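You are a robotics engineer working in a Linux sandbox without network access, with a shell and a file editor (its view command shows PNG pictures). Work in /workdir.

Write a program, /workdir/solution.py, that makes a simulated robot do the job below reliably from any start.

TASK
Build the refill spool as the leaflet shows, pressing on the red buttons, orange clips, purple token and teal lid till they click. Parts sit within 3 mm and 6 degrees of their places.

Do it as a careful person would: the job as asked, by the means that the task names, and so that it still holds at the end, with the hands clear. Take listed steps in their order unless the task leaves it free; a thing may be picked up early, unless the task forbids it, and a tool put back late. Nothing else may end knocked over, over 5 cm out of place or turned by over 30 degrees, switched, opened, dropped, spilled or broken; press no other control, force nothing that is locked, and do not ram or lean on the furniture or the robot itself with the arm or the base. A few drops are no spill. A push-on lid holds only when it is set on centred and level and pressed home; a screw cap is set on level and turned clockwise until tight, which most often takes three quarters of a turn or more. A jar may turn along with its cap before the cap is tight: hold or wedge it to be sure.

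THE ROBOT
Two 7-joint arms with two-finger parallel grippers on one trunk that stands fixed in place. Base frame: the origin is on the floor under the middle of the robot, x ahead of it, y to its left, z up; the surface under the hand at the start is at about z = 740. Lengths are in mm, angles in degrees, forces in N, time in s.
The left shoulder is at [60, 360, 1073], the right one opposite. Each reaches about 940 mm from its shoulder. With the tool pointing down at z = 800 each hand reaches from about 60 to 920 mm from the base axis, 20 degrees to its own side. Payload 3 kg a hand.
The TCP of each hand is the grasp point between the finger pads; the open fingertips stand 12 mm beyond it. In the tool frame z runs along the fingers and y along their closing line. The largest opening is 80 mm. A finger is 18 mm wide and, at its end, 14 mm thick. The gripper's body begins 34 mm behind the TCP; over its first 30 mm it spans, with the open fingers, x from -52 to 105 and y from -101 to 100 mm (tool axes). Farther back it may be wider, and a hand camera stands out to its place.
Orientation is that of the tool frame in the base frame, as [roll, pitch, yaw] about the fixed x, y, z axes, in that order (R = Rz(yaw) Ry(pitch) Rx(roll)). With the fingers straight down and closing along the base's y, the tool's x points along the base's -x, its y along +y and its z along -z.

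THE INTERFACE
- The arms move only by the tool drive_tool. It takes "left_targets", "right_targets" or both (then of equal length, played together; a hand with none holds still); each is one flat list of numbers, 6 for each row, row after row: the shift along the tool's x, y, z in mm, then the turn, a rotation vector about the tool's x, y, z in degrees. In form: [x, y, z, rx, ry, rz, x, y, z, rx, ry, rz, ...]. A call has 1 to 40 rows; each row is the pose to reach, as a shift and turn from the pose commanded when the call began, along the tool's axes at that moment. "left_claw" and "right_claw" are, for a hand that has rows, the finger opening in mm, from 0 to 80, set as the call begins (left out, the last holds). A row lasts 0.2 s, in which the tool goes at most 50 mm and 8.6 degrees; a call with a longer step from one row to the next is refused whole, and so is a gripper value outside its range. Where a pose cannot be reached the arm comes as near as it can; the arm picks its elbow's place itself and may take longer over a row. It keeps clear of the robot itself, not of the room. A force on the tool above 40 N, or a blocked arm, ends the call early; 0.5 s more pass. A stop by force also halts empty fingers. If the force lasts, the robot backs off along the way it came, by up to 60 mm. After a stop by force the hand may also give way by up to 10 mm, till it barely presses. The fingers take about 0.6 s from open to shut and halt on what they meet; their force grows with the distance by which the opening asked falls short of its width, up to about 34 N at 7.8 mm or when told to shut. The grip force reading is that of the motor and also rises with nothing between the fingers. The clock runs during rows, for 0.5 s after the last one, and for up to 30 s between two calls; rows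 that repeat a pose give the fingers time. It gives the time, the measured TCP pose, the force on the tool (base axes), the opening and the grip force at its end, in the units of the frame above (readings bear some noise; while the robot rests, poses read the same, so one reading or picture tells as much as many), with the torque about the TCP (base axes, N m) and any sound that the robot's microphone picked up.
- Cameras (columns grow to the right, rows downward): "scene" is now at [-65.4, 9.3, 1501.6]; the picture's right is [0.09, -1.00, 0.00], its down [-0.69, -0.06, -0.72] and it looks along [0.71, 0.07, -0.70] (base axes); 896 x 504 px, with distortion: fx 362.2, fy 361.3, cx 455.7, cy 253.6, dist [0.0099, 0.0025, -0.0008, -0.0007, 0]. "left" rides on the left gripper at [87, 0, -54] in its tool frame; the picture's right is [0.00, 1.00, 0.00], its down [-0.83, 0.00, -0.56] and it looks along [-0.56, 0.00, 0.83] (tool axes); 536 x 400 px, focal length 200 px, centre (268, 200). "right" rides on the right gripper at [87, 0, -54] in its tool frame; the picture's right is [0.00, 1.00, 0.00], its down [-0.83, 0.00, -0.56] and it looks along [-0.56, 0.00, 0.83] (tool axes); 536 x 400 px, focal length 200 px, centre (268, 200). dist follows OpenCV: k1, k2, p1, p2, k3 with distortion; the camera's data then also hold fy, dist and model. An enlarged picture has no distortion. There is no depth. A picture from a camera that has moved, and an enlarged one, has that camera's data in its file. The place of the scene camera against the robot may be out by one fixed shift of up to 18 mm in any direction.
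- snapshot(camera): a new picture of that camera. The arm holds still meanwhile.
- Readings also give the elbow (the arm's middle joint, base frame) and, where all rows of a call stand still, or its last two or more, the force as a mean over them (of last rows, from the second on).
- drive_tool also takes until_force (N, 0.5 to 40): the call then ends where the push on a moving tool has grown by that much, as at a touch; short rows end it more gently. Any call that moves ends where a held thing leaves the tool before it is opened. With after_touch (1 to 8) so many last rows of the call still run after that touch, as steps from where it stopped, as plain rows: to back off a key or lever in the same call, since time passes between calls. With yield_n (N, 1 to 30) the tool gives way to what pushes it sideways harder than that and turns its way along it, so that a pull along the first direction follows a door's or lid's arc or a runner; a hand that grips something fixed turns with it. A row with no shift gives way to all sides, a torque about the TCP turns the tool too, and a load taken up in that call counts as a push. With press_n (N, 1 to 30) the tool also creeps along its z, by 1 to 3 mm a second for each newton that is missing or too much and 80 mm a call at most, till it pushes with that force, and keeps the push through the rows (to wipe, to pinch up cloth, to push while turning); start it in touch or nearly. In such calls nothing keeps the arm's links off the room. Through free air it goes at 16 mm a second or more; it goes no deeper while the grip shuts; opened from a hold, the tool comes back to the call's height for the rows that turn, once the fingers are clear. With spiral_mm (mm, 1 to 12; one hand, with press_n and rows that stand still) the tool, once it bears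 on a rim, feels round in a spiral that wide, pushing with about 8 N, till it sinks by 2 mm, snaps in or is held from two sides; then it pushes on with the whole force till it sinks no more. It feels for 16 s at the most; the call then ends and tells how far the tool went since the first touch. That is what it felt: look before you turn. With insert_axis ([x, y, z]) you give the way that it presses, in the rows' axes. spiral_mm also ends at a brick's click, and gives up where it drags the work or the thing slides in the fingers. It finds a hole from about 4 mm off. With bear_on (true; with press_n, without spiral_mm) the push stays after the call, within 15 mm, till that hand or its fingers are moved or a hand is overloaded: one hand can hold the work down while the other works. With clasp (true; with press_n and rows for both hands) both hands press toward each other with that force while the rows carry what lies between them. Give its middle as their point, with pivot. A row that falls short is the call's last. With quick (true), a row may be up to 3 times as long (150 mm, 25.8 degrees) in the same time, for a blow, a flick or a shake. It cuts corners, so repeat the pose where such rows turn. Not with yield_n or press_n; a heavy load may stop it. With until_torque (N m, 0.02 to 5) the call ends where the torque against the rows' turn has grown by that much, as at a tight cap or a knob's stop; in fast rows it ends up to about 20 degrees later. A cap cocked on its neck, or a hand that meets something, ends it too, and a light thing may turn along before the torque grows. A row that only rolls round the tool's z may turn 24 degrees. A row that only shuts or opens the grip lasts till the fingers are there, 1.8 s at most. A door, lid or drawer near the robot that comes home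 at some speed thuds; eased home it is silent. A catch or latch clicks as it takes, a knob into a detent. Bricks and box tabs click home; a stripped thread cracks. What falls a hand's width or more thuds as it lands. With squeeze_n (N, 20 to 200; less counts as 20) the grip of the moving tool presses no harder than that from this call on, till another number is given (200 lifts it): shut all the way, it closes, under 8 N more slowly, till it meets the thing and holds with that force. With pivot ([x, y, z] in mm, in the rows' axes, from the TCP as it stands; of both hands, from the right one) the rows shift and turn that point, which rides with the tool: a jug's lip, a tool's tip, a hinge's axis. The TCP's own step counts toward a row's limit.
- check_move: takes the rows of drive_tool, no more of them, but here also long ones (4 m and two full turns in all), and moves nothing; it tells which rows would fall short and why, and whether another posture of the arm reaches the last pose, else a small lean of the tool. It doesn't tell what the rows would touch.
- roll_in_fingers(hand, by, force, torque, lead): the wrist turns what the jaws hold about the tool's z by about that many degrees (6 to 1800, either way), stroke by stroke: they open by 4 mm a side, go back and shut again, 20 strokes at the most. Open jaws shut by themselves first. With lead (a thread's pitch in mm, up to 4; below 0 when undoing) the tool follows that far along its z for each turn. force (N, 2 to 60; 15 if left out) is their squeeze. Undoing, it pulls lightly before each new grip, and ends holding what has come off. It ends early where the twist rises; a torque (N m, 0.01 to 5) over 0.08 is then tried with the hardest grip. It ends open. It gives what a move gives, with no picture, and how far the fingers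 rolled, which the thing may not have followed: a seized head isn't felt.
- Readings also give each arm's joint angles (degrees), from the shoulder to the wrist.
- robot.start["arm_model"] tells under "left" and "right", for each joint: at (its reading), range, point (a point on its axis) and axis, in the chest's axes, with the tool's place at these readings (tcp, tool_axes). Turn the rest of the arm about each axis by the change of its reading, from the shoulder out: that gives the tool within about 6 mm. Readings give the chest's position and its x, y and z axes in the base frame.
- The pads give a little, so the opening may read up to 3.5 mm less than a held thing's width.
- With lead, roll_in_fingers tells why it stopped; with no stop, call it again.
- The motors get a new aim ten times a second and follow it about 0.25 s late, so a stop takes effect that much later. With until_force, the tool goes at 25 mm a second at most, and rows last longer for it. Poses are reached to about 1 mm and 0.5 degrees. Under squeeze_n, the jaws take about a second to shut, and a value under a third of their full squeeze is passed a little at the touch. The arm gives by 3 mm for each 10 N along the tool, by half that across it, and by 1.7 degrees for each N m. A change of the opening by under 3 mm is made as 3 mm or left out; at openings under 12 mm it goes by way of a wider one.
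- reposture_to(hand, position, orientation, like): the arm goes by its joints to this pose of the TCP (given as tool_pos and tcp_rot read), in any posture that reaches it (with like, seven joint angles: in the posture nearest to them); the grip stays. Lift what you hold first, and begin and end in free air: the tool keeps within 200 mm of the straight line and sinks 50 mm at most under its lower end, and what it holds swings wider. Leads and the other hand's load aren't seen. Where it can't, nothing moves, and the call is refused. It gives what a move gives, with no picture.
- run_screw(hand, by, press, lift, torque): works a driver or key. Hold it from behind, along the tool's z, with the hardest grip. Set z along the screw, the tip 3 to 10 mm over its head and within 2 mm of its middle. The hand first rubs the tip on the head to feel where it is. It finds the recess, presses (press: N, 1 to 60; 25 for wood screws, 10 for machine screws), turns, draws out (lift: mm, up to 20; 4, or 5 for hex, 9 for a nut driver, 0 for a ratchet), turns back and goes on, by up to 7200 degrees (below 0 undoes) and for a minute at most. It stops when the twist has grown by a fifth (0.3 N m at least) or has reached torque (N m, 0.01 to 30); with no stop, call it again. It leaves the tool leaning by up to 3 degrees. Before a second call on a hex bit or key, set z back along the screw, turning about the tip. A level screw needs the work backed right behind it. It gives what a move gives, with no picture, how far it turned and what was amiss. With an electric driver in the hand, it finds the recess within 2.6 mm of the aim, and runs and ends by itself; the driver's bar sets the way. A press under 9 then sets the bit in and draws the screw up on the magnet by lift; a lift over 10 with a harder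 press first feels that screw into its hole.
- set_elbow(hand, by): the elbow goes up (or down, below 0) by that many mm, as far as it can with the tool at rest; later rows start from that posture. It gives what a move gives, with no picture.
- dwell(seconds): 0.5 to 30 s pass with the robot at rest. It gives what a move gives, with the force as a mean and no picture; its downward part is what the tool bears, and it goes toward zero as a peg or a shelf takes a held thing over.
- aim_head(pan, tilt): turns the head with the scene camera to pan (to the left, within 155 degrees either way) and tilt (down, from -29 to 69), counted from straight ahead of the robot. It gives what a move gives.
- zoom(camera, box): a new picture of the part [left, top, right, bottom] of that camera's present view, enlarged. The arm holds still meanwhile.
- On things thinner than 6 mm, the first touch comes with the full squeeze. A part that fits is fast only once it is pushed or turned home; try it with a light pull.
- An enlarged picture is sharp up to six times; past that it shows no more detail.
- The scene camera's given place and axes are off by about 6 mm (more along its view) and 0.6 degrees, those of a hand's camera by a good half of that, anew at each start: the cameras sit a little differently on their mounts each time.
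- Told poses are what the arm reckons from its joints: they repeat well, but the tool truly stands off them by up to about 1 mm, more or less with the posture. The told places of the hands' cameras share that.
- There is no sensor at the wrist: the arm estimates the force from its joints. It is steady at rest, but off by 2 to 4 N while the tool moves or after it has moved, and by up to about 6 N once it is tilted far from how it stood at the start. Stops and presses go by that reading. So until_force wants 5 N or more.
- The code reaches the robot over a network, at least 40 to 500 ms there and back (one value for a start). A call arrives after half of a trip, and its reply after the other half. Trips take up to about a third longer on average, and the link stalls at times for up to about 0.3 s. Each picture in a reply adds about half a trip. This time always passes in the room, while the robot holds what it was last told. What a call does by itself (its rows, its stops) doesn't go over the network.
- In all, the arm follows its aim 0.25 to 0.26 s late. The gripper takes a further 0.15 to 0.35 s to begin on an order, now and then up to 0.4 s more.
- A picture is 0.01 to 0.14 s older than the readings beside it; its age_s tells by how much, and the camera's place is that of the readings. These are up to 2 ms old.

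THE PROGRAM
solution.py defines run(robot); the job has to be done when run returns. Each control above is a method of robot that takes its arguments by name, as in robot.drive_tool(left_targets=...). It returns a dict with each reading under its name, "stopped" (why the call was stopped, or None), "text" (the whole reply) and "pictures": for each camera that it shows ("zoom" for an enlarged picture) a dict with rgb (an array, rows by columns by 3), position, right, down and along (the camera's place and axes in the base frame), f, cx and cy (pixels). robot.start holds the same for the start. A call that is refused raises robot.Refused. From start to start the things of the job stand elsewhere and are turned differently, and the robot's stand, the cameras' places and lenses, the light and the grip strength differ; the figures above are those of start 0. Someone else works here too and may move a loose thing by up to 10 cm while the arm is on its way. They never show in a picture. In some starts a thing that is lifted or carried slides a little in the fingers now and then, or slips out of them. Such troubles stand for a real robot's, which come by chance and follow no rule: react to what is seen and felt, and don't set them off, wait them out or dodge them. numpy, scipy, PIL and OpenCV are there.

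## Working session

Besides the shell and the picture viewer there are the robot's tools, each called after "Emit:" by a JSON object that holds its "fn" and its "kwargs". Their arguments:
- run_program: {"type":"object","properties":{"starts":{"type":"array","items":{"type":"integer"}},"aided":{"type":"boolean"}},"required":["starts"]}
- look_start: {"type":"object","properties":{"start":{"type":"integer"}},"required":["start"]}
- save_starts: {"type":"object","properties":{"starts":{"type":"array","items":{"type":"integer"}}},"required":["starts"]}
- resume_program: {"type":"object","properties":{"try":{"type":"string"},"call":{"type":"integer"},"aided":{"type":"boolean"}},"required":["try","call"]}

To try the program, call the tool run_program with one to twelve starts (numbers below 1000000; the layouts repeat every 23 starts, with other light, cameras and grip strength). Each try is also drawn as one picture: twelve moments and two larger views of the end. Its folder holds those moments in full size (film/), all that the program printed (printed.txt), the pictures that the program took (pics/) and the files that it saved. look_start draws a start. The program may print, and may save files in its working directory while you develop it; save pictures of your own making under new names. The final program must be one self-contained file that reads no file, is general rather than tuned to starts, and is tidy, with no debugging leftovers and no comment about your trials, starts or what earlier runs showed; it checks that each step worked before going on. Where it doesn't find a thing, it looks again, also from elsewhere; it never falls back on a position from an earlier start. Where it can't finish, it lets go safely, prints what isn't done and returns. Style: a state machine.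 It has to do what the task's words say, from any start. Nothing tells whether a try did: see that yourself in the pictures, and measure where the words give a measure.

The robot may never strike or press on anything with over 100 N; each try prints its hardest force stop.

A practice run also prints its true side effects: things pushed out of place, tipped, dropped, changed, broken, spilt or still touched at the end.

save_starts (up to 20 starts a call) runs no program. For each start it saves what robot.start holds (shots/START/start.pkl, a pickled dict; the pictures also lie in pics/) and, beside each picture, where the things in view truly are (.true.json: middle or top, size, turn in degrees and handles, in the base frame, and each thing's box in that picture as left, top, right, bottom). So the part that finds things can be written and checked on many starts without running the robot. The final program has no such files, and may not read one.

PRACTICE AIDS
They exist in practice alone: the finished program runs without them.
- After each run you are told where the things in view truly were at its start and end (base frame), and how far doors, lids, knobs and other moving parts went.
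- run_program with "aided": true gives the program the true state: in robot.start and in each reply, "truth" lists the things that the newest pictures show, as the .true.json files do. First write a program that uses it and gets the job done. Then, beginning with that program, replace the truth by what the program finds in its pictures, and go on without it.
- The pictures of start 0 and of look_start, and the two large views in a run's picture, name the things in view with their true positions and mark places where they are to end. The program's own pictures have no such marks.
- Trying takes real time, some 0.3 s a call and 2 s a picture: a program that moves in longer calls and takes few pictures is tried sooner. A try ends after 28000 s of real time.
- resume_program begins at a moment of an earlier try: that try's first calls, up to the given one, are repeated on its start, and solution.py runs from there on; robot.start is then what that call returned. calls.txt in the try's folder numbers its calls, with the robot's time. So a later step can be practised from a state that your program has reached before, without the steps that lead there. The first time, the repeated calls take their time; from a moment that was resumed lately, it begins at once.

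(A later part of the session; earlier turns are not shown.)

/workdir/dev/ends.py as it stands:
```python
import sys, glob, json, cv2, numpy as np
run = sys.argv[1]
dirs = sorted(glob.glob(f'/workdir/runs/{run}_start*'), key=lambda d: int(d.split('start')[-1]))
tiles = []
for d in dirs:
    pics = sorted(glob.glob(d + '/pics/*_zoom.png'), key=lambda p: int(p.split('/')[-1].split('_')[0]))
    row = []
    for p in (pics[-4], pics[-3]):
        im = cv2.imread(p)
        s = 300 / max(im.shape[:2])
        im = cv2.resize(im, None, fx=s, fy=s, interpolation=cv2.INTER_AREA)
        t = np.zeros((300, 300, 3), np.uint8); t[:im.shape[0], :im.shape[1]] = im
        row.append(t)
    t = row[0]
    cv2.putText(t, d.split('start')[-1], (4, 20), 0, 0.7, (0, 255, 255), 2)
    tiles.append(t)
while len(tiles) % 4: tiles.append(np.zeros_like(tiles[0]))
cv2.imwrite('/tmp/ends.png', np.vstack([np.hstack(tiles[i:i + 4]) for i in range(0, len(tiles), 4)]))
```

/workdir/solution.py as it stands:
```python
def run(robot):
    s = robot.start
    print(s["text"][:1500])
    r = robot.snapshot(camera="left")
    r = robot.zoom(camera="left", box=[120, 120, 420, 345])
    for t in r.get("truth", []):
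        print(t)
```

```bash
cd /workdir && cp dev/solution_037.py solution.py && head -30 runs/038_start12/printed.txt | cut -c1-400; ls runs/038_start12/pics; python3 - <<'EOF'
import glob,cv2,numpy as np
ps=sorted(glob.glob('/workdir/runs/038_start12/pics/*.png'))
print(ps[-3:])
ims=[cv2.imread(p) for p in ps[-2:]]
h=max(i.shape[0] for i in ims)
cv2.imwrite('/tmp/a.png',np.hstack([np.pad(i,((0,h-i.shape[0]),(0,0),(0,0))) for i in ims]))
EOF
```

```text
t: 734.1
left_tool_pos: [708.9, 53.6, 822.5]
left_tcp_rot: [180.0, 0.1, 142.6]
left_contact_force: [0.1, 0.9, 8.7]
left_ft_torque: [0.02, 0.21, -0.17]
left_width: 54.5
left_gripper_force: 31.1
left_joint angles: [26.1, 47.7, -1.0, 84.4, 1.0, 47.9, -12.6]
left_elbow: [319.9, 233.8, 1225.0]
right_tool_pos: [379.5, -549.8, 1000.3]
right_tcp_rot: [179.9, -0.2, 180.0]
right_contact_force: [-0.2, 0.6, 1.3]
right_ft_torque: [0.03, -0.02, 0.02]
right_width: 79.9
right_gripper_force: 0.1
right_joint angles: [-14.8, -26.4, -16.4, 155.7, -9.4, 50.3, -23.4]
right_elbow: [-13.0, -364.9, 1391.1]
left joints allow a turn about the tool's z of: [220.0, -150.0]
chest position: [-0.2, -0.1, 1073.0]
chest axes: [[1.0, 0.0, 0.0002], [0.0, 1.0, 0.0], [-0.0002, 0.0, 1.0]]
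head pan, tilt: [2.4, 44.2]
{'name': 'post flange', 'centre': [708.0, 54.0, 771.0], 'size': [176.0, 176.0, 62.0], 'yaw': -67.0, 'tilt': 0, 'foot_top_z': [740.0, 802.0]}
{'name': 'hub stave', 'centre': [693.0, 89.0, 767.0], 'size': [21.0, 56.0, 46.0], 'yaw': 112.0, 'tilt': 0, 'foot_top_z': [744.0, 790.0]}
{'name': 'hub stave', 'centre': [674.0, 40.0, 767.0], 'size': [21.0, 56.0, 46.0], 'yaw': -157.0, 'tilt': 0, 'foot_top_z': [744.0, 790.0]}
{'name': 'hub stave', 'centre': [742.0, 69.0, 767.0], 'size': [21.0, 56.0, 46.0], 'yaw': 23.0, 'tilt': 0, 'foot_top_z': [744.0, 790.0]}
{'name': 'hub stave', 'centre': [722.0, 21.0, 767.0], 'size': [21.0, 56.0, 46.0], 'yaw': -68.0, 'tilt': 0, 'foot_top_z': [744.0, 790.0]}
{'name': 'refill coil', 'centre': [708.0, 55.0, 766.0], 'size': [156.0, 156.0, 44.0], 'yaw': -67.0, 'tilt': 0, 'foot_top_z': [744.0, 788.0]}
{'name': 'collar flange', 'centre': [708.0, 54.0, 798.0], 'size': [176.0, 176.0, 16.0], 'yaw': -67.0, 'tilt': 0, 'foot_top_z': [790.0, 806.0]}
{'name': 'drier sleeve', 'centre': [709.0, 54.0, 785.0], 'size': [56.0, 56.0, 62.0], 'yaw': -60.0, 'tilt': 0, 'foot_top_z': [754.0, 816.0]}
{'name': 'lock button', 'centre': [745.0, 70.0, 801.0], 'size': [15.0, 15.0, 13.0], 'yaw': -25.0, 'tilt': 0, 'foot_top_z': [794.0, 807.0]}
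471_left.json
471_left.png
472_zoom.json
472_zoom.png
['/workdir/runs/038_start12/pics/471_left.png', '/workdir/runs/038_start12/pics/472_zoom.png']
```

View /tmp/a.png

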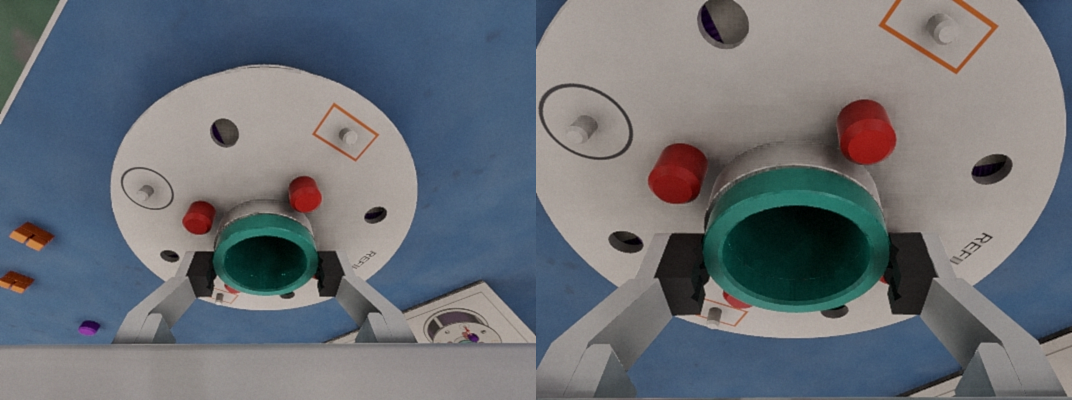

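```bash
cd /workdir && cmp solution.py runs/037_start12/solution.py && echo same; for s in 12 13 14 15 16 17 18 19 20 21 22 35; do echo -n "$s: "; grep -n "dwell" runs/037_start$s/calls.txt | cut -d: -f2 | tr '\n' ';'; echo; done; python3 - <<'EOF'
import glob,cv2,numpy as np,json,os
n = lambda p: int(p.split('/')[-1].split('_')[0])
# picture nearest in time to a call: pics are numbered by running count; print mapping hints
for s in (13,19,22,35,14,15,17):
    d=f'/workdir/runs/037_start{s}'
    calls=[l.split() for l in open(d+'/calls.txt')]
    zooms=[int(c[0]) for c in calls if c[3]=='zoom']
    pics=sorted([p for p in glob.glob(d+'/pics/*_zoom.png')],key=n)
    print(s,len(zooms),len(pics))
    for c in calls:
        if c[3]=='dwell':
            k=sum(z<int(c[0]) for z in zooms)
            print('  dwell at',c[:2],'prev pic',n(pics[k-1]),'next',[n(p) for p in pics[k:k+8]])
EOF
```

```text
same
12: 183 341.8 s dwell;184 342.9 s dwell;471 871.6 s dwell;472 872.8 s dwell;
13: 455 746.7 s dwell;456 747.8 s dwell;
14: 
15: 
16: 356 567.7 s dwell;357 568.8 s dwell;
17: 
18: 
19: 385 632.2 s dwell;386 633.3 s dwell;409 670.0 s dwell;410 671.1 s dwell;
20: 
21: 
22: 412 674.3 s dwell;413 675.4 s dwell;
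35: 445 751.8 s dwell;446 752.9 s dwell;
13 192 192
  dwell at ['455', '746.7'] prev pic 499 next [507, 508, 511, 513, 515, 518, 519, 522]
  dwell at ['456', '747.8'] prev pic 499 next [507, 508, 511, 513, 515, 518, 519, 522]
19 187 187
  dwell at ['385', '632.2'] prev pic 425 next [432, 433, 436, 437, 439, 440, 442, 443]
  dwell at ['386', '633.3'] prev pic 425 next [432, 433, 436, 437, 439, 440, 442, 443]
  dwell at ['409', '670.0'] prev pic 452 next [457, 458, 461, 463, 465, 468, 469, 472]
  dwell at ['410', '671.1'] prev pic 452 next [457, 458, 461, 463, 465, 468, 469, 472]
22 183 183
  dwell at ['412', '674.3'] prev pic 451 next [463, 464, 466, 468, 470, 473, 474, 478]
  dwell at ['413', '675.4'] prev pic 451 next [463, 464, 466, 468, 470, 473, 474, 478]
35 184 184
  dwell at ['445', '751.8'] prev pic 490 next [497, 498, 500, 502, 504, 507, 508, 512]
  dwell at ['446', '752.9'] prev pic 490 next [497, 498, 500, 502, 504, 507, 508, 512]
14 174 174
15 166 166
17 169 169
```

```bash
cd /workdir && python3 - <<'EOF'
import glob,cv2,numpy as np
n = lambda p: int(p.split('/')[-1].split('_')[0])
S=140
def tile(p,label):
    im=cv2.imread(p); s=min(S/im.shape[1],0.75*S/im.shape[0])
    im=cv2.resize(im,None,fx=s,fy=s,interpolation=cv2.INTER_AREA)
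    t=np.zeros((int(.75*S)+1,S+1,3),np.uint8); t[:im.shape[0],:im.shape[1]]=im
    cv2.putText(t,label,(2,12),0,0.4,(0,255,255),1); return t
rows=[]
def pics(s): return sorted(glob.glob(f'runs/037_start{s}/pics/*_zoom.png'),key=n)
for s,at in ((13,499),(19,425),(22,451),(35,490)):
    P=pics(s); k=[n(p) for p in P].index(at)
    rows.append(np.hstack([tile(p,f'{s}:{n(p)}') for p in P[k-2:k+7]]))
for s in (14,15):
    P=pics(s)
    rows.append(np.hstack([tile(p,f'{s}:{n(p)}') for p in P[-48:-39]]))
cv2.imwrite('/tmp/a.png',np.vstack(rows))
EOF
sed -n '/^3[0-9][0-9] \|^4[0-9][0-9] /p' runs/037_start17/calls.txt | head -0; cat runs/037_start17/printed.txt
```

```text
(no output)
```

View /tmp/a.png

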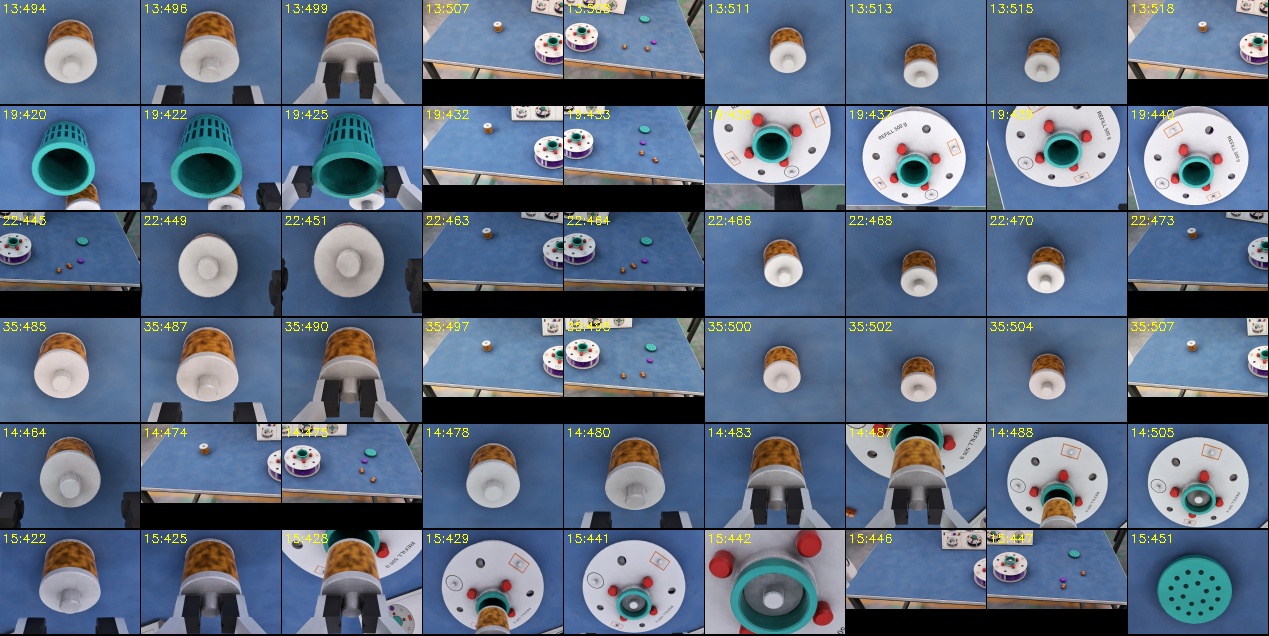

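Emit:
{"fn": "run_program", "kwargs": {"starts": [36,37,38,39,40,41,42,43,44,45,1003,1012]}}

```text
start 36: the program ran to its end; ended at 993 s after 591 calls; force stops 0; side effects: none; picture: runs/039_start36/film.png
truly, at the start (base frame, mm): post flange middle [812.0, 92.0, 771.0], turned -97.0 degrees; hub stave middle [660.0, 220.0, 763.0], turned -64.0 degrees; hub stave middle [623.0, 304.0, 763.0], turned -62.0 degrees; hub stave middle [637.0, 368.0, 763.0], turned -77.0 degrees; hub stave middle [652.0, 424.0, 763.0], turned -96.0 degrees; refill coil middle [794.0, 292.0, 762.0], turned -93.0 degrees; collar flange middle [850.0, -124.0, 748.0], turned -88.0 degrees; drier sleeve middle [734.0, 500.0, 771.0], turned -118.0 degrees; silica gel cartridge middle [906.0, 433.0, 766.0], turned -121.0 degrees; lock button middle [645.0, 52.0, 746.0], turned -105.0 degrees; lock button middle [686.0, -54.0, 746.0], turned -60.0 degrees; lock button middle [695.0, -111.0, 746.0], turned -61.0 degrees; lock button middle [638.0, -8.0, 746.0], turned -69.0 degrees; vented lid middle [929.0, -291.0, 746.0], turned -68.0 degrees; strand clip middle [672.0, -160.0, 746.0], turned -97.0 degrees; strand clip middle [675.0, -277.0, 746.0], turned -90.0 degrees
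truly, at the end (base frame, mm): post flange middle [696.0, 74.0, 771.0], turned -67.0 degrees; hub stave middle [682.0, 109.0, 767.0], turned 112.0 degrees; hub stave middle [730.0, 88.0, 767.0], turned 22.0 degrees; hub stave middle [662.0, 61.0, 767.0], turned -157.0 degrees; hub stave middle [710.0, 41.0, 767.0], turned -68.0 degrees; refill coil middle [695.0, 74.0, 766.0], turned -68.0 degrees; collar flange middle [695.0, 75.0, 798.0], turned -68.0 degrees; drier sleeve middle [695.0, 76.0, 785.0], turned -126.0 degrees; silica gel cartridge middle [695.0, 76.0, 784.0], turned -130.0 degrees; lock button middle [711.0, 38.0, 801.0], turned -68.0 degrees; lock button middle [733.0, 90.0, 801.0], turned -98.0 degrees; lock button middle [659.0, 59.0, 801.0], turned -82.0 degrees; lock button middle [680.0, 111.0, 801.0], turned -60.0 degrees; vented lid middle [695.0, 76.0, 819.0], turned -68.0 degrees; strand clip middle [723.0, 8.0, 801.0], turned -68.0 degrees; strand clip middle [667.0, 143.0, 801.0], turned -67.0 degrees

start 37: the program ran to its end; ended at 945 s after 605 calls; force stops 0; side effects: none; picture: runs/039_start37/film.png
truly, at the start (base frame, mm): post flange middle [766.0, 87.0, 771.0], turned -109.0 degrees; hub stave middle [654.0, 245.0, 763.0], turned -63.0 degrees; hub stave middle [628.0, 318.0, 763.0], turned -98.0 degrees; hub stave middle [624.0, 371.0, 763.0], turned -78.0 degrees; hub stave middle [614.0, 455.0, 763.0], turned -53.0 degrees; refill coil middle [784.0, 316.0, 762.0], turned -84.0 degrees; collar flange middle [779.0, -142.0, 748.0], turned -90.0 degrees; drier sleeve middle [717.0, 462.0, 771.0], turned -63.0 degrees; silica gel cartridge middle [876.0, 463.0, 766.0], turned -58.0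 degrees; lock button middle [608.0, 132.0, 746.0], turned -106.0 degrees; lock button middle [616.0, 63.0, 746.0], turned -92.0 degrees; lock button middle [606.0, -11.0, 746.0], turned -57.0 degrees; lock button middle [583.0, -131.0, 746.0], turned -55.0 degrees; vented lid middle [818.0, -326.0, 746.0], turned -101.0 degrees; strand clip middle [681.0, -259.0, 746.0], turned -95.0 degrees; strand clip middle [625.0, -303.0, 746.0], turned -121.0 degrees
truly, at the end (base frame, mm): post flange middle [706.0, 31.0, 771.0], turned -78.0 degrees; hub stave middle [742.0, 38.0, 767.0], turned 12.0 degrees; hub stave middle [670.0, 23.0, 767.0], turned -168.0 degrees; hub stave middle [714.0, -5.0, 767.0], turned -77.0 degrees; hub stave middle [699.0, 67.0, 767.0], turned 101.0 degrees; refill coil middle [706.0, 30.0, 766.0], turned -77.0 degrees; collar flange middle [706.0, 31.0, 798.0], turned -78.0 degrees; drier sleeve middle [707.0, 31.0, 785.0], turned -71.0 degrees; silica gel cartridge middle [707.0, 31.0, 785.0], turned -64.0 degrees; lock button middle [698.0, 70.0, 801.0], turned -109.0 degrees; lock button middle [745.0, 39.0, 801.0], turned -52.0 degrees; lock button middle [667.0, 23.0, 801.0], turned -90.0 degrees; lock button middle [714.0, -8.0, 801.0], turned -58.0 degrees; vented lid middle [707.0, 31.0, 819.0], turned -78.0 degrees; strand clip middle [721.0, -40.0, 801.0], turned -79.0 degrees; strand clip middle [691.0, 103.0, 801.0], turned -76.0 degrees
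Setback: a part has slipped out of the left hand

start 38: the program ran to its end; ended at 1010 s after 552 calls; force stops 0; side effects: none; picture: runs/039_start38/film.png
truly, at the start (base frame, mm): post flange middle [789.0, 89.0, 771.0], turned -79.0 degrees; hub stave middle [613.0, 245.0, 763.0], turned -81.0 degrees; hub stave middle [599.0, 314.0, 763.0], turned -74.0 degrees; hub stave middle [750.0, 449.0, 763.0], turned -67.0 degrees; hub stave middle [638.0, 449.0, 763.0], turned -50.0 degrees; refill coil middle [796.0, 317.0, 762.0], turned -79.0 degrees; collar flange middle [798.0, -132.0, 748.0], turned -83.0 degrees; drier sleeve middle [711.0, 520.0, 771.0], turned -87.0 degrees; silica gel cartridge middle [863.0, 457.0, 766.0], turned -106.0 degrees; lock button middle [603.0, 145.0, 746.0], turned -101.0 degrees; lock button middle [584.0, 99.0, 746.0], turned -69.0 degrees; lock button middle [584.0, -51.0, 746.0], turned -104.0 degrees; lock button middle [668.0, -152.0, 746.0], turned -118.0 degrees; vented lid middle [872.0, -312.0, 746.0], turned -103.0 degrees; strand clip middle [621.0, -219.0, 746.0], turned -112.0 degrees; strand clip middle [719.0, -331.0, 746.0], turned -101.0 degrees
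truly, at the end (base frame, mm): post flange middle [720.0, 40.0, 771.0], turned -70.0 degrees; hub stave middle [685.0, 28.0, 767.0], turned -159.0 degrees; hub stave middle [733.0, 6.0, 767.0], turned -70.0 degrees; hub stave middle [707.0, 75.0, 767.0], turned 111.0 degrees; hub stave middle [755.0, 53.0, 767.0], turned 20.0 degrees; refill coil middle [720.0, 40.0, 766.0], turned -68.0 degrees; collar flange middle [720.0, 41.0, 798.0], turned -70.0 degrees; drier sleeve middle [721.0, 41.0, 785.0], turned -97.0 degrees; silica gel cartridge middle [721.0, 41.0, 784.0], turned -127.0 degrees; lock button middle [706.0, 78.0, 801.0], turned -110.0 degrees; lock button middle [757.0, 54.0, 801.0], turned -33.0 degrees; lock button middle [734.0, 3.0, 801.0], turned -69.0 degrees; lock button middle [682.0, 26.0, 801.0], turned -128.0 degrees; vented lid middle [721.0, 41.0, 819.0], turned -69.0 degrees; strand clip middle [745.0, -28.0, 801.0], turned -70.0 degrees; strand clip middle [695.0, 110.0, 801.0], turned -70.0 degrees

start 39: the program ran to its end; ended at 935 s after 591 calls; force stops 0; side effects: none; picture: runs/039_start39/film.png
truly, at the start (base frame, mm): post flange middle [827.0, 122.0, 771.0], turned -100.0 degrees; hub stave middle [670.0, 113.0, 763.0], turned -106.0 degrees; hub stave middle [683.0, 279.0, 763.0], turned -55.0 degrees; hub stave middle [712.0, 376.0, 763.0], turned -102.0 degrees; hub stave middle [709.0, 463.0, 763.0], turned -80.0 degrees; refill coil middle [854.0, 334.0, 762.0], turned -75.0 degrees; collar flange middle [818.0, -146.0, 748.0], turned -87.0 degrees; drier sleeve middle [804.0, 504.0, 771.0], turned -106.0 degrees; silica gel cartridge middle [897.0, 491.0, 766.0], turned -76.0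 degrees; lock button middle [616.0, 127.0, 746.0], turned -82.0 degrees; lock button middle [702.0, -22.0, 746.0], turned -77.0 degrees; lock button middle [582.0, -27.0, 746.0], turned -70.0 degrees; lock button middle [676.0, -117.0, 746.0], turned -60.0 degrees; vented lid middle [781.0, -344.0, 746.0], turned -82.0 degrees; strand clip middle [686.0, -276.0, 746.0], turned -118.0 degrees; strand clip middle [617.0, -150.0, 746.0], turned -97.0 degrees
truly, at the end (base frame, mm): post flange middle [725.0, 29.0, 771.0], turned -71.0 degrees; hub stave middle [690.0, 17.0, 767.0], turned -160.0 degrees; hub stave middle [760.0, 40.0, 767.0], turned 20.0 degrees; hub stave middle [714.0, 63.0, 767.0], turned 110.0 degrees; hub stave middle [738.0, -6.0, 767.0], turned -71.0 degrees; refill coil middle [725.0, 28.0, 766.0], turned -71.0 degrees; collar flange middle [725.0, 29.0, 798.0], turned -71.0 degrees; drier sleeve middle [725.0, 30.0, 785.0], turned -101.0 degrees; lock button middle [712.0, 66.0, 801.0], turned -81.0 degrees; lock button middle [763.0, 42.0, 801.0], turned -73.0 degrees; lock button middle [738.0, -9.0, 801.0], turned -5.0 degrees; lock button middle [687.0, 16.0, 801.0], turned -86.0 degrees; vented lid middle [725.0, 30.0, 819.0], turned -71.0 degrees; strand clip middle [748.0, -40.0, 801.0], turned -72.0 degrees; strand clip middle [701.0, 98.0, 801.0], turned -71.0 degrees; colour token middle [658.0, 6.0, 800.0], turned -76.0 degrees

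start 40: the program ran to its end; ended at 1091 s after 631 calls; force stops 0; side effects: none; picture: runs/039_start40/film.png
truly, at the start (base frame, mm): post flange middle [771.0, 137.0, 771.0], turned -89.0 degrees; hub stave middle [604.0, 199.0, 763.0], turned -89.0 degrees; hub stave middle [668.0, 260.0, 763.0], turned -93.0 degrees; hub stave middle [621.0, 330.0, 763.0], turned -80.0 degrees; hub stave middle [629.0, 389.0, 763.0], turned -76.0 degrees; refill coil middle [857.0, 339.0, 762.0], turned -102.0 degrees; collar flange middle [746.0, -81.0, 748.0], turned -91.0 degrees; drier sleeve middle [757.0, 528.0, 771.0], turned -58.0 degrees; silica gel cartridge middle [935.0, 486.0, 766.0], turned -121.0 degrees; lock button middle [590.0, 158.0, 746.0], turned -77.0 degrees; lock button middle [588.0, -16.0, 746.0], turned -71.0 degrees; lock button middle [581.0, -79.0, 746.0], turned -66.0 degrees; lock button middle [586.0, -141.0, 746.0], turned -64.0 degrees; vented lid middle [839.0, -323.0, 746.0], turned -114.0 degrees; strand clip middle [709.0, -260.0, 746.0], turned -83.0 degrees; strand clip middle [693.0, -295.0, 746.0], turned -55.0 degrees
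truly, at the end (base frame, mm): post flange middle [682.0, 104.0, 771.0], turned -59.0 degrees; hub stave middle [701.0, 73.0, 767.0], turned -59.0 degrees; hub stave middle [650.0, 85.0, 767.0], turned -149.0 degrees; hub stave middle [713.0, 123.0, 767.0], turned 31.0 degrees; hub stave middle [663.0, 137.0, 767.0], turned 122.0 degrees; refill coil middle [681.0, 105.0, 766.0], turned -150.0 degrees; collar flange middle [681.0, 104.0, 798.0], turned -59.0 degrees; drier sleeve middle [680.0, 104.0, 785.0], turned -57.0 degrees; silica gel cartridge middle [680.0, 104.0, 784.0], turned -117.0 degrees; lock button middle [661.0, 139.0, 801.0], turned -75.0 degrees; lock button middle [716.0, 125.0, 801.0], turned -117.0 degrees; lock button middle [702.0, 70.0, 801.0], turned -67.0 degrees; lock button middle [647.0, 84.0, 801.0], turned -63.0 degrees; vented lid middle [680.0, 104.0, 819.0], turned -120.0 degrees; strand clip middle [719.0, 42.0, 801.0], turned -60.0 degrees; strand clip middle [643.0, 167.0, 801.0], turned -58.0 degrees
Setback: a part has slipped out of the left hand
Setback: the hub stave has slid in the fingers

start 41: the program ran to its end; ended at 1148 s after 594 calls; force stops 0; side effects: none; picture: runs/039_start41/film.png
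truly, at the start (base frame, mm): post flange middle [770.0, 93.0, 771.0], turned -66.0 degrees; hub stave middle [595.0, 147.0, 763.0], turned -88.0 degrees; hub stave middle [609.0, 240.0, 763.0], turned -118.0 degrees; hub stave middle [598.0, 295.0, 763.0], turned -90.0 degrees; hub stave middle [647.0, 395.0, 763.0], turned -87.0 degrees; refill coil middle [800.0, 339.0, 762.0], turned -87.0 degrees; collar flange middle [827.0, -148.0, 748.0], turned -91.0 degrees; drier sleeve middle [751.0, 478.0, 771.0], turned -108.0 degrees; silica gel cartridge middle [861.0, 477.0, 766.0], turned -116.0 degrees; lock button middle [673.0, -66.0, 746.0], turned -103.0 degrees; lock button middle [589.0, -15.0, 746.0], turned -126.0 degrees; lock button middle [711.0, -158.0, 746.0], turned -78.0 degrees; lock button middle [635.0, -133.0, 746.0], turned -116.0 degrees; vented lid middle [818.0, -326.0, 746.0], turned -73.0 degrees; strand clip middle [641.0, -187.0, 746.0], turned -71.0 degrees; strand clip middle [675.0, -244.0, 746.0], turned -102.0 degrees
truly, at the end (base frame, mm): post flange middle [710.0, 49.0, 771.0], turned -74.0 degrees; hub stave middle [746.0, 58.0, 767.0], turned 16.0 degrees; hub stave middle [675.0, 38.0, 767.0], turned -164.0 degrees; hub stave middle [700.0, 84.0, 767.0], turned 106.0 degrees; hub stave middle [721.0, 13.0, 767.0], turned -74.0 degrees; refill coil middle [711.0, 49.0, 766.0], turned -72.0 degrees; collar flange middle [710.0, 49.0, 798.0], turned -74.0 degrees; drier sleeve middle [710.0, 49.0, 785.0], turned -110.0 degrees; silica gel cartridge middle [711.0, 48.0, 785.0], turned -148.0 degrees; lock button middle [749.0, 60.0, 801.0], turned -150.0 degrees; lock button middle [699.0, 87.0, 801.0], turned 163.0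 degrees; lock button middle [672.0, 37.0, 801.0], turned -93.0 degrees; lock button middle [721.0, 10.0, 801.0], turned -115.0 degrees; vented lid middle [710.0, 49.0, 819.0], turned -75.0 degrees; strand clip middle [729.0, -21.0, 801.0], turned -74.0 degrees; strand clip middle [690.0, 119.0, 801.0], turned -74.0 degrees
Setback: a part has slipped out of the left hand

start 42: the program ran to its end; ended at 990 s after 594 calls; force stops 0; side effects: none; picture: runs/039_start42/film.png
truly, at the start (base frame, mm): post flange middle [819.0, 106.0, 771.0], turned -92.0 degrees; hub stave middle [599.0, 177.0, 763.0], turned -82.0 degrees; hub stave middle [613.0, 288.0, 763.0], turned -77.0 degrees; hub stave middle [623.0, 354.0, 763.0], turned -64.0 degrees; hub stave middle [617.0, 459.0, 763.0], turned -86.0 degrees; refill coil middle [774.0, 308.0, 762.0], turned -100.0 degrees; collar flange middle [751.0, -92.0, 748.0], turned -91.0 degrees; drier sleeve middle [766.0, 484.0, 771.0], turned -87.0 degrees; silica gel cartridge middle [841.0, 466.0, 766.0], turned -127.0 degrees; lock button middle [624.0, 119.0, 746.0], turned -113.0 degrees; lock button middle [665.0, 64.0, 746.0], turned -84.0 degrees; lock button middle [595.0, 17.0, 746.0], turned -108.0 degrees; lock button middle [602.0, -85.0, 746.0], turned -114.0 degrees; vented lid middle [879.0, -289.0, 746.0], turned -54.0 degrees; strand clip middle [685.0, -250.0, 746.0], turned -91.0 degrees; strand clip middle [644.0, -312.0, 746.0], turned -70.0 degrees
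truly, at the end (base frame, mm): post flange middle [695.0, 90.0, 771.0], turned -62.0 degrees; hub stave middle [678.0, 122.0, 767.0], turned 117.0 degrees; hub stave middle [713.0, 57.0, 767.0], turned -62.0 degrees; hub stave middle [728.0, 107.0, 767.0], turned 28.0 degrees; hub stave middle [663.0, 72.0, 767.0], turned -152.0 degrees; refill coil middle [695.0, 90.0, 766.0], turned -62.0 degrees; collar flange middle [695.0, 90.0, 798.0], turned -63.0 degrees; drier sleeve middle [695.0, 90.0, 785.0], turned -91.0 degrees; silica gel cartridge middle [696.0, 90.0, 784.0], turned -130.0 degrees; lock button middle [730.0, 108.0, 801.0], turned -179.0 degrees; lock button middle [714.0, 54.0, 801.0], turned -52.0 degrees; lock button middle [660.0, 71.0, 801.0], turned -124.0 degrees; lock button middle [676.0, 125.0, 801.0], turned -117.0 degrees; vented lid middle [695.0, 90.0, 819.0], turned -63.0 degrees; strand clip middle [728.0, 25.0, 801.0], turned -63.0 degrees; strand clip middle [662.0, 155.0, 801.0], turned -63.0 degrees
Setback: a part has slipped out of the left hand

start 43: the program ran to its end; ended at 1124 s after 627 calls; force stops 0; side effects: none; picture: runs/039_start43/film.png
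truly, at the start (base frame, mm): post flange middle [773.0, 87.0, 771.0], turned -84.0 degrees; hub stave middle [603.0, 229.0, 763.0], turned -90.0 degrees; hub stave middle [599.0, 297.0, 763.0], turned -72.0 degrees; hub stave middle [679.0, 310.0, 763.0], turned -52.0 degrees; hub stave middle [630.0, 430.0, 763.0], turned -102.0 degrees; refill coil middle [822.0, 313.0, 762.0], turned -72.0 degrees; collar flange middle [799.0, -133.0, 748.0], turned -98.0 degrees; drier sleeve middle [730.0, 499.0, 771.0], turned -93.0 degrees; silica gel cartridge middle [880.0, 504.0, 766.0], turned -117.0 degrees; lock button middle [586.0, 143.0, 746.0], turned -121.0 degrees; lock button middle [639.0, 22.0, 746.0], turned -113.0 degrees; lock button middle [604.0, 8.0, 746.0], turned -88.0 degrees; lock button middle [627.0, -161.0, 746.0], turned -103.0 degrees; vented lid middle [873.0, -289.0, 746.0], turned -93.0 degrees; strand clip middle [603.0, -226.0, 746.0], turned -74.0 degrees; strand clip middle [702.0, -317.0, 746.0], turned -126.0 degrees
truly, at the end (base frame, mm): post flange middle [723.0, 48.0, 771.0], turned -52.0 degrees; hub stave middle [701.0, 77.0, 767.0], turned 127.0 degrees; hub stave middle [747.0, 19.0, 767.0], turned -52.0 degrees; hub stave middle [753.0, 71.0, 767.0], turned 38.0 degrees; hub stave middle [694.0, 26.0, 767.0], turned -142.0 degrees; refill coil middle [724.0, 47.0, 766.0], turned -52.0 degrees; collar flange middle [722.0, 48.0, 798.0], turned -52.0 degrees; drier sleeve middle [722.0, 48.0, 785.0], turned -118.0 degrees; lock button middle [699.0, 80.0, 801.0], turned -114.0 degrees; lock button middle [748.0, 17.0, 801.0], turned -135.0 degrees; lock button middle [755.0, 73.0, 801.0], turned -48.0 degrees; lock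 button middle [692.0, 24.0, 801.0], turned -110.0 degrees; vented lid middle [722.0, 48.0, 819.0], turned -113.0 degrees; strand clip middle [678.0, 106.0, 801.0], turned -52.0 degrees; strand clip middle [767.0, -9.0, 801.0], turned -53.0 degrees; colour token middle [667.0, 5.0, 800.0], turned -111.0 degrees
Setback: the hub stave has slid in the fingers
Setback: the hub stave has slid in the fingers

start 44: the program ran to its end; ended at 1105 s after 544 calls; force stops 0; side effects: none; picture: runs/039_start44/film.png
truly, at the start (base frame, mm): post flange middle [751.0, 90.0, 771.0], turned -74.0 degrees; hub stave middle [696.0, 258.0, 763.0], turned -97.0 degrees; hub stave middle [701.0, 304.0, 763.0], turned -97.0 degrees; hub stave middle [649.0, 359.0, 763.0], turned -97.0 degrees; hub stave middle [675.0, 423.0, 763.0], turned -60.0 degrees; refill coil middle [848.0, 330.0, 762.0], turned -68.0 degrees; collar flange middle [814.0, -149.0, 748.0], turned -90.0 degrees; drier sleeve middle [684.0, 497.0, 771.0], turned -109.0 degrees; silica gel cartridge middle [912.0, 510.0, 766.0], turned -92.0 degrees; lock button middle [612.0, 122.0, 746.0], turned -127.0 degrees; lock button middle [606.0, 21.0, 746.0], turned -82.0 degrees; lock button middle [595.0, -76.0, 746.0], turned -101.0 degrees; lock button middle [627.0, -160.0, 746.0], turned -105.0 degrees; vented lid middle [800.0, -336.0, 746.0], turned -94.0 degrees; strand clip middle [694.0, -71.0, 746.0], turned -67.0 degrees; strand clip middle [761.0, -271.0, 746.0], turned -77.0 degrees
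truly, at the end (base frame, mm): post flange middle [724.0, 64.0, 771.0], turned -73.0 degrees; hub stave middle [713.0, 99.0, 767.0], turned 106.0 degrees; hub stave middle [759.0, 74.0, 767.0], turned 17.0 degrees; hub stave middle [688.0, 53.0, 767.0], turned -164.0 degrees; hub stave middle [734.0, 28.0, 767.0], turned -73.0 degrees; refill coil middle [724.0, 64.0, 766.0], turned -74.0 degrees; collar flange middle [723.0, 63.0, 798.0], turned -74.0 degrees; drier sleeve middle [724.0, 63.0, 785.0], turned -108.0 degrees; lock button middle [735.0, 25.0, 801.0], turned -155.0 degrees; lock button middle [762.0, 75.0, 801.0], turned -66.0 degrees; lock button middle [712.0, 102.0, 801.0], turned -84.0 degrees; lock button middle [685.0, 52.0, 801.0], turned -118.0 degrees; vented lid middle [724.0, 63.0, 819.0], turned -73.0 degrees; strand clip middle [702.0, 133.0, 801.0], turned -72.0 degrees; strand clip middle [744.0, -7.0, 801.0], turned -74.0 degrees; colour token middle [656.0, 43.0, 800.0], turned -120.0 degrees

start 45: the program ran to its end; ended at 912 s after 565 calls; force stops 0; side effects: none; picture: runs/039_start45/film.png
truly, at the start (base frame, mm): post flange middle [806.0, 78.0, 771.0], turned -88.0 degrees; hub stave middle [643.0, 128.0, 763.0], turned -57.0 degrees; hub stave middle [614.0, 304.0, 763.0], turned -120.0 degrees; hub stave middle [602.0, 369.0, 763.0], turned -92.0 degrees; hub stave middle [602.0, 430.0, 763.0], turned -67.0 degrees; refill coil middle [835.0, 321.0, 762.0], turned -65.0 degrees; collar flange middle [771.0, -138.0, 748.0], turned -93.0 degrees; drier sleeve middle [846.0, 517.0, 771.0], turned -67.0 degrees; silica gel cartridge middle [934.0, 478.0, 766.0], turned -111.0 degrees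; lock button middle [630.0, 65.0, 746.0], turned -87.0 degrees; lock button middle [680.0, 33.0, 746.0], turned -65.0 degrees; lock button middle [590.0, 4.0, 746.0], turned -90.0 degrees; lock button middle [602.0, -34.0, 746.0], turned -65.0 degrees; vented lid middle [821.0, -296.0, 746.0], turned -111.0 degrees; strand clip middle [608.0, -154.0, 746.0], turned -103.0 degrees; strand clip middle [639.0, -206.0, 746.0], turned -65.0 degrees
truly, at the end (base frame, mm): post flange middle [718.0, 59.0, 771.0], turned -57.0 degrees; hub stave middle [748.0, 79.0, 767.0], turned 33.0 degrees; hub stave middle [687.0, 39.0, 767.0], turned -147.0 degrees; hub stave middle [698.0, 90.0, 767.0], turned 122.0 degrees; hub stave middle [738.0, 28.0, 767.0], turned -56.0 degrees; refill coil middle [717.0, 58.0, 766.0], turned -57.0 degrees; collar flange middle [718.0, 59.0, 798.0], turned -56.0 degrees; drier sleeve middle [717.0, 60.0, 785.0], turned -64.0 degrees; silica gel cartridge middle [717.0, 59.0, 784.0], turned -109.0 degrees; lock button middle [696.0, 93.0, 801.0], turned -114.0 degrees; lock button middle [751.0, 81.0, 801.0], turned -62.0 degrees; lock button middle [740.0, 26.0, 801.0], turned -27.0 degrees; lock button middle [684.0, 37.0, 801.0], turned -88.0 degrees; vented lid middle [717.0, 60.0, 819.0], turned -117.0 degrees; strand clip middle [677.0, 120.0, 801.0], turned -57.0 degrees; strand clip middle [758.0, -1.0, 801.0], turned -57.0 degrees

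start 1003: the program ran to its end; ended at 916 s after 586 calls; force stops 0; side effects: none; picture: runs/039_start1003/film.png
truly, at the start (base frame, mm): post flange middle [766.0, 87.0, 771.0], turned -109.0 degrees; hub stave middle [654.0, 245.0, 763.0], turned -63.0 degrees; hub stave middle [628.0, 318.0, 763.0], turned -98.0 degrees; hub stave middle [624.0, 371.0, 763.0], turned -78.0 degrees; hub stave middle [614.0, 455.0, 763.0], turned -53.0 degrees; refill coil middle [784.0, 316.0, 762.0], turned -84.0 degrees; collar flange middle [779.0, -142.0, 748.0], turned -90.0 degrees; drier sleeve middle [717.0, 462.0, 771.0], turned -63.0 degrees; silica gel cartridge middle [876.0, 463.0, 766.0], turned -58.0 degrees; lock button middle [608.0, 132.0, 746.0], turned -106.0 degrees; lock button middle [616.0, 63.0, 746.0], turned -92.0 degrees; lock button middle [606.0, -11.0, 746.0], turned -57.0 degrees; lock button middle [583.0, -131.0, 746.0], turned -55.0 degrees; vented lid middle [818.0, -326.0, 746.0], turned -101.0 degrees; strand clip middle [681.0, -259.0, 746.0], turned -95.0 degrees; strand clip middle [625.0, -303.0, 746.0], turned -121.0 degrees
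truly, at the end (base frame, mm): post flange middle [713.0, 33.0, 771.0], turned -79.0 degrees; hub stave middle [749.0, 41.0, 767.0], turned 12.0 degrees; hub stave middle [677.0, 26.0, 767.0], turned -169.0 degrees; hub stave middle [720.0, -3.0, 767.0], turned -79.0 degrees; hub stave middle [706.0, 70.0, 767.0], turned 101.0 degrees; refill coil middle [713.0, 33.0, 766.0], turned -79.0 degrees; collar flange middle [713.0, 34.0, 798.0], turned -79.0 degrees; drier sleeve middle [713.0, 34.0, 785.0], turned -67.0 degrees; silica gel cartridge middle [712.0, 34.0, 784.0], turned -61.0 degrees; lock button middle [720.0, -6.0, 801.0], turned -110.0 degrees; lock button middle [752.0, 41.0, 801.0], turned -52.0 degrees; lock button middle [673.0, 25.0, 801.0], turned -92.0 degrees; lock button middle [705.0, 72.0, 801.0], turned -59.0 degrees; vented lid middle [713.0, 34.0, 819.0], turned -79.0 degrees; strand clip middle [727.0, -38.0, 801.0], turned -79.0 degrees; strand clip middle [699.0, 105.0, 801.0], turned -79.0 degrees

start 1012: the program ran to its end; ended at 1039 s after 626 calls; force stops 0; side effects: none; picture: runs/039_start1012/film.png
truly, at the start (base frame, mm): post flange middle [796.0, 93.0, 771.0], turned -66.0 degrees; hub stave middle [725.0, 250.0, 763.0], turned -71.0 degrees; hub stave middle [658.0, 315.0, 763.0], turned -89.0 degrees; hub stave middle [637.0, 256.0, 763.0], turned -97.0 degrees; hub stave middle [689.0, 406.0, 763.0], turned -74.0 degrees; refill coil middle [877.0, 329.0, 762.0], turned -92.0 degrees; collar flange middle [768.0, -144.0, 748.0], turned -79.0 degrees; drier sleeve middle [697.0, 506.0, 771.0], turned -104.0 degrees; silica gel cartridge middle [753.0, 347.0, 766.0], turned -80.0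 degrees; lock button middle [629.0, 82.0, 746.0], turned -85.0 degrees; lock button middle [582.0, 109.0, 746.0], turned -96.0 degrees; lock button middle [621.0, -56.0, 746.0], turned -130.0 degrees; lock button middle [639.0, 2.0, 746.0], turned -60.0 degrees; vented lid middle [910.0, -300.0, 746.0], turned -74.0 degrees; strand clip middle [603.0, -215.0, 746.0], turned -81.0 degrees; strand clip middle [608.0, -255.0, 746.0], turned -99.0 degrees
truly, at the end (base frame, mm): post flange middle [708.0, 58.0, 771.0], turned -67.0 degrees; hub stave middle [742.0, 73.0, 767.0], turned 22.0 degrees; hub stave middle [722.0, 24.0, 767.0], turned -67.0 degrees; hub stave middle [674.0, 44.0, 767.0], turned -158.0 degrees; hub stave middle [694.0, 93.0, 767.0], turned 113.0 degrees; refill coil middle [708.0, 59.0, 766.0], turned -67.0 degrees; collar flange middle [708.0, 59.0, 798.0], turned -68.0 degrees; drier sleeve middle [708.0, 59.0, 785.0], turned -112.0 degrees; silica gel cartridge middle [708.0, 59.0, 784.0], turned -88.0 degrees; lock button middle [724.0, 21.0, 801.0], turned -93.0 degrees; lock button middle [745.0, 74.0, 801.0], turned -41.0 degrees; lock button middle [693.0, 95.0, 801.0], turned -104.0 degrees; lock button middle [671.0, 43.0, 801.0], turned -68.0 degrees; vented lid middle [708.0, 59.0, 819.0], turned -67.0 degrees; strand clip middle [736.0, -9.0, 801.0], turned -68.0 degrees; strand clip middle [680.0, 126.0, 801.0], turned -67.0 degrees
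Setback: the lock button has been moved
Setback: a part has slipped out of the right hand
```

```bash
cd /workdir && cmp solution.py runs/039_start36/solution.py && cmp solution.py runs/037_start12/solution.py && echo "solution.py is the version of runs 037 and 039"; grep -H "" runs/039_start*/printed.txt | sed 's#runs/039_##; s#/printed.txt##'; python3 dev/ends.py 039; python3 - <<'EOF'
import glob,cv2,numpy as np
n = lambda p: int(p.split('/')[-1].split('_')[0])
S=140
def tile(p,label):
    im=cv2.imread(p); s=min(S/im.shape[1],0.75*S/im.shape[0])
    im=cv2.resize(im,None,fx=s,fy=s,interpolation=cv2.INTER_AREA)
    t=np.zeros((int(.75*S)+1,S+1,3),np.uint8); t[:im.shape[0],:im.shape[1]]=im
    cv2.putText(t,label,(2,12),0,0.4,(0,255,255),1); return t
def pics(s): return sorted(glob.glob(f'/workdir/runs/039_start{s}/pics/*_zoom.png'),key=n)
rows=[]
for s in (37,40,41,42,43,1012):
    calls=[l.split() for l in open(f'/workdir/runs/039_start{s}/calls.txt')]
    zooms=[int(c[0]) for c in calls if c[3]=='zoom']
    P=pics(s)
    dw=[int(c[0]) for c in calls if c[3]=='dwell'][::2]
    for d in dw:
        k=sum(z<d for z in zooms)
        r=[tile(p,f'{s}:{n(p)}') for p in P[k-2:k+7]]
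        while len(r)<9: r.append(np.zeros_like(r[0]))
        rows.append(np.hstack(r))
cv2.imwrite('/tmp/a.png',np.vstack(rows))
rows=[np.hstack([tile(p,f'{s}:{n(p)}') for p in pics(s)[-45:-36]]) for s in (39,43,44)]
cv2.imwrite('/tmp/b.png',np.vstack(rows))
EOF
```

```text
solution.py is the version of runs 037 and 039
start1012:Setback: the lock button has been moved
start1012:Setback: a part has slipped out of the right hand
start37:Setback: a part has slipped out of the left hand
start40:Setback: a part has slipped out of the left hand
start40:Setback: the hub stave has slid in the fingers
start41:Setback: a part has slipped out of the left hand
start42:Setback: a part has slipped out of the left hand
start43:Setback: the hub stave has slid in the fingers
start43:Setback: the hub stave has slid in the fingers
```

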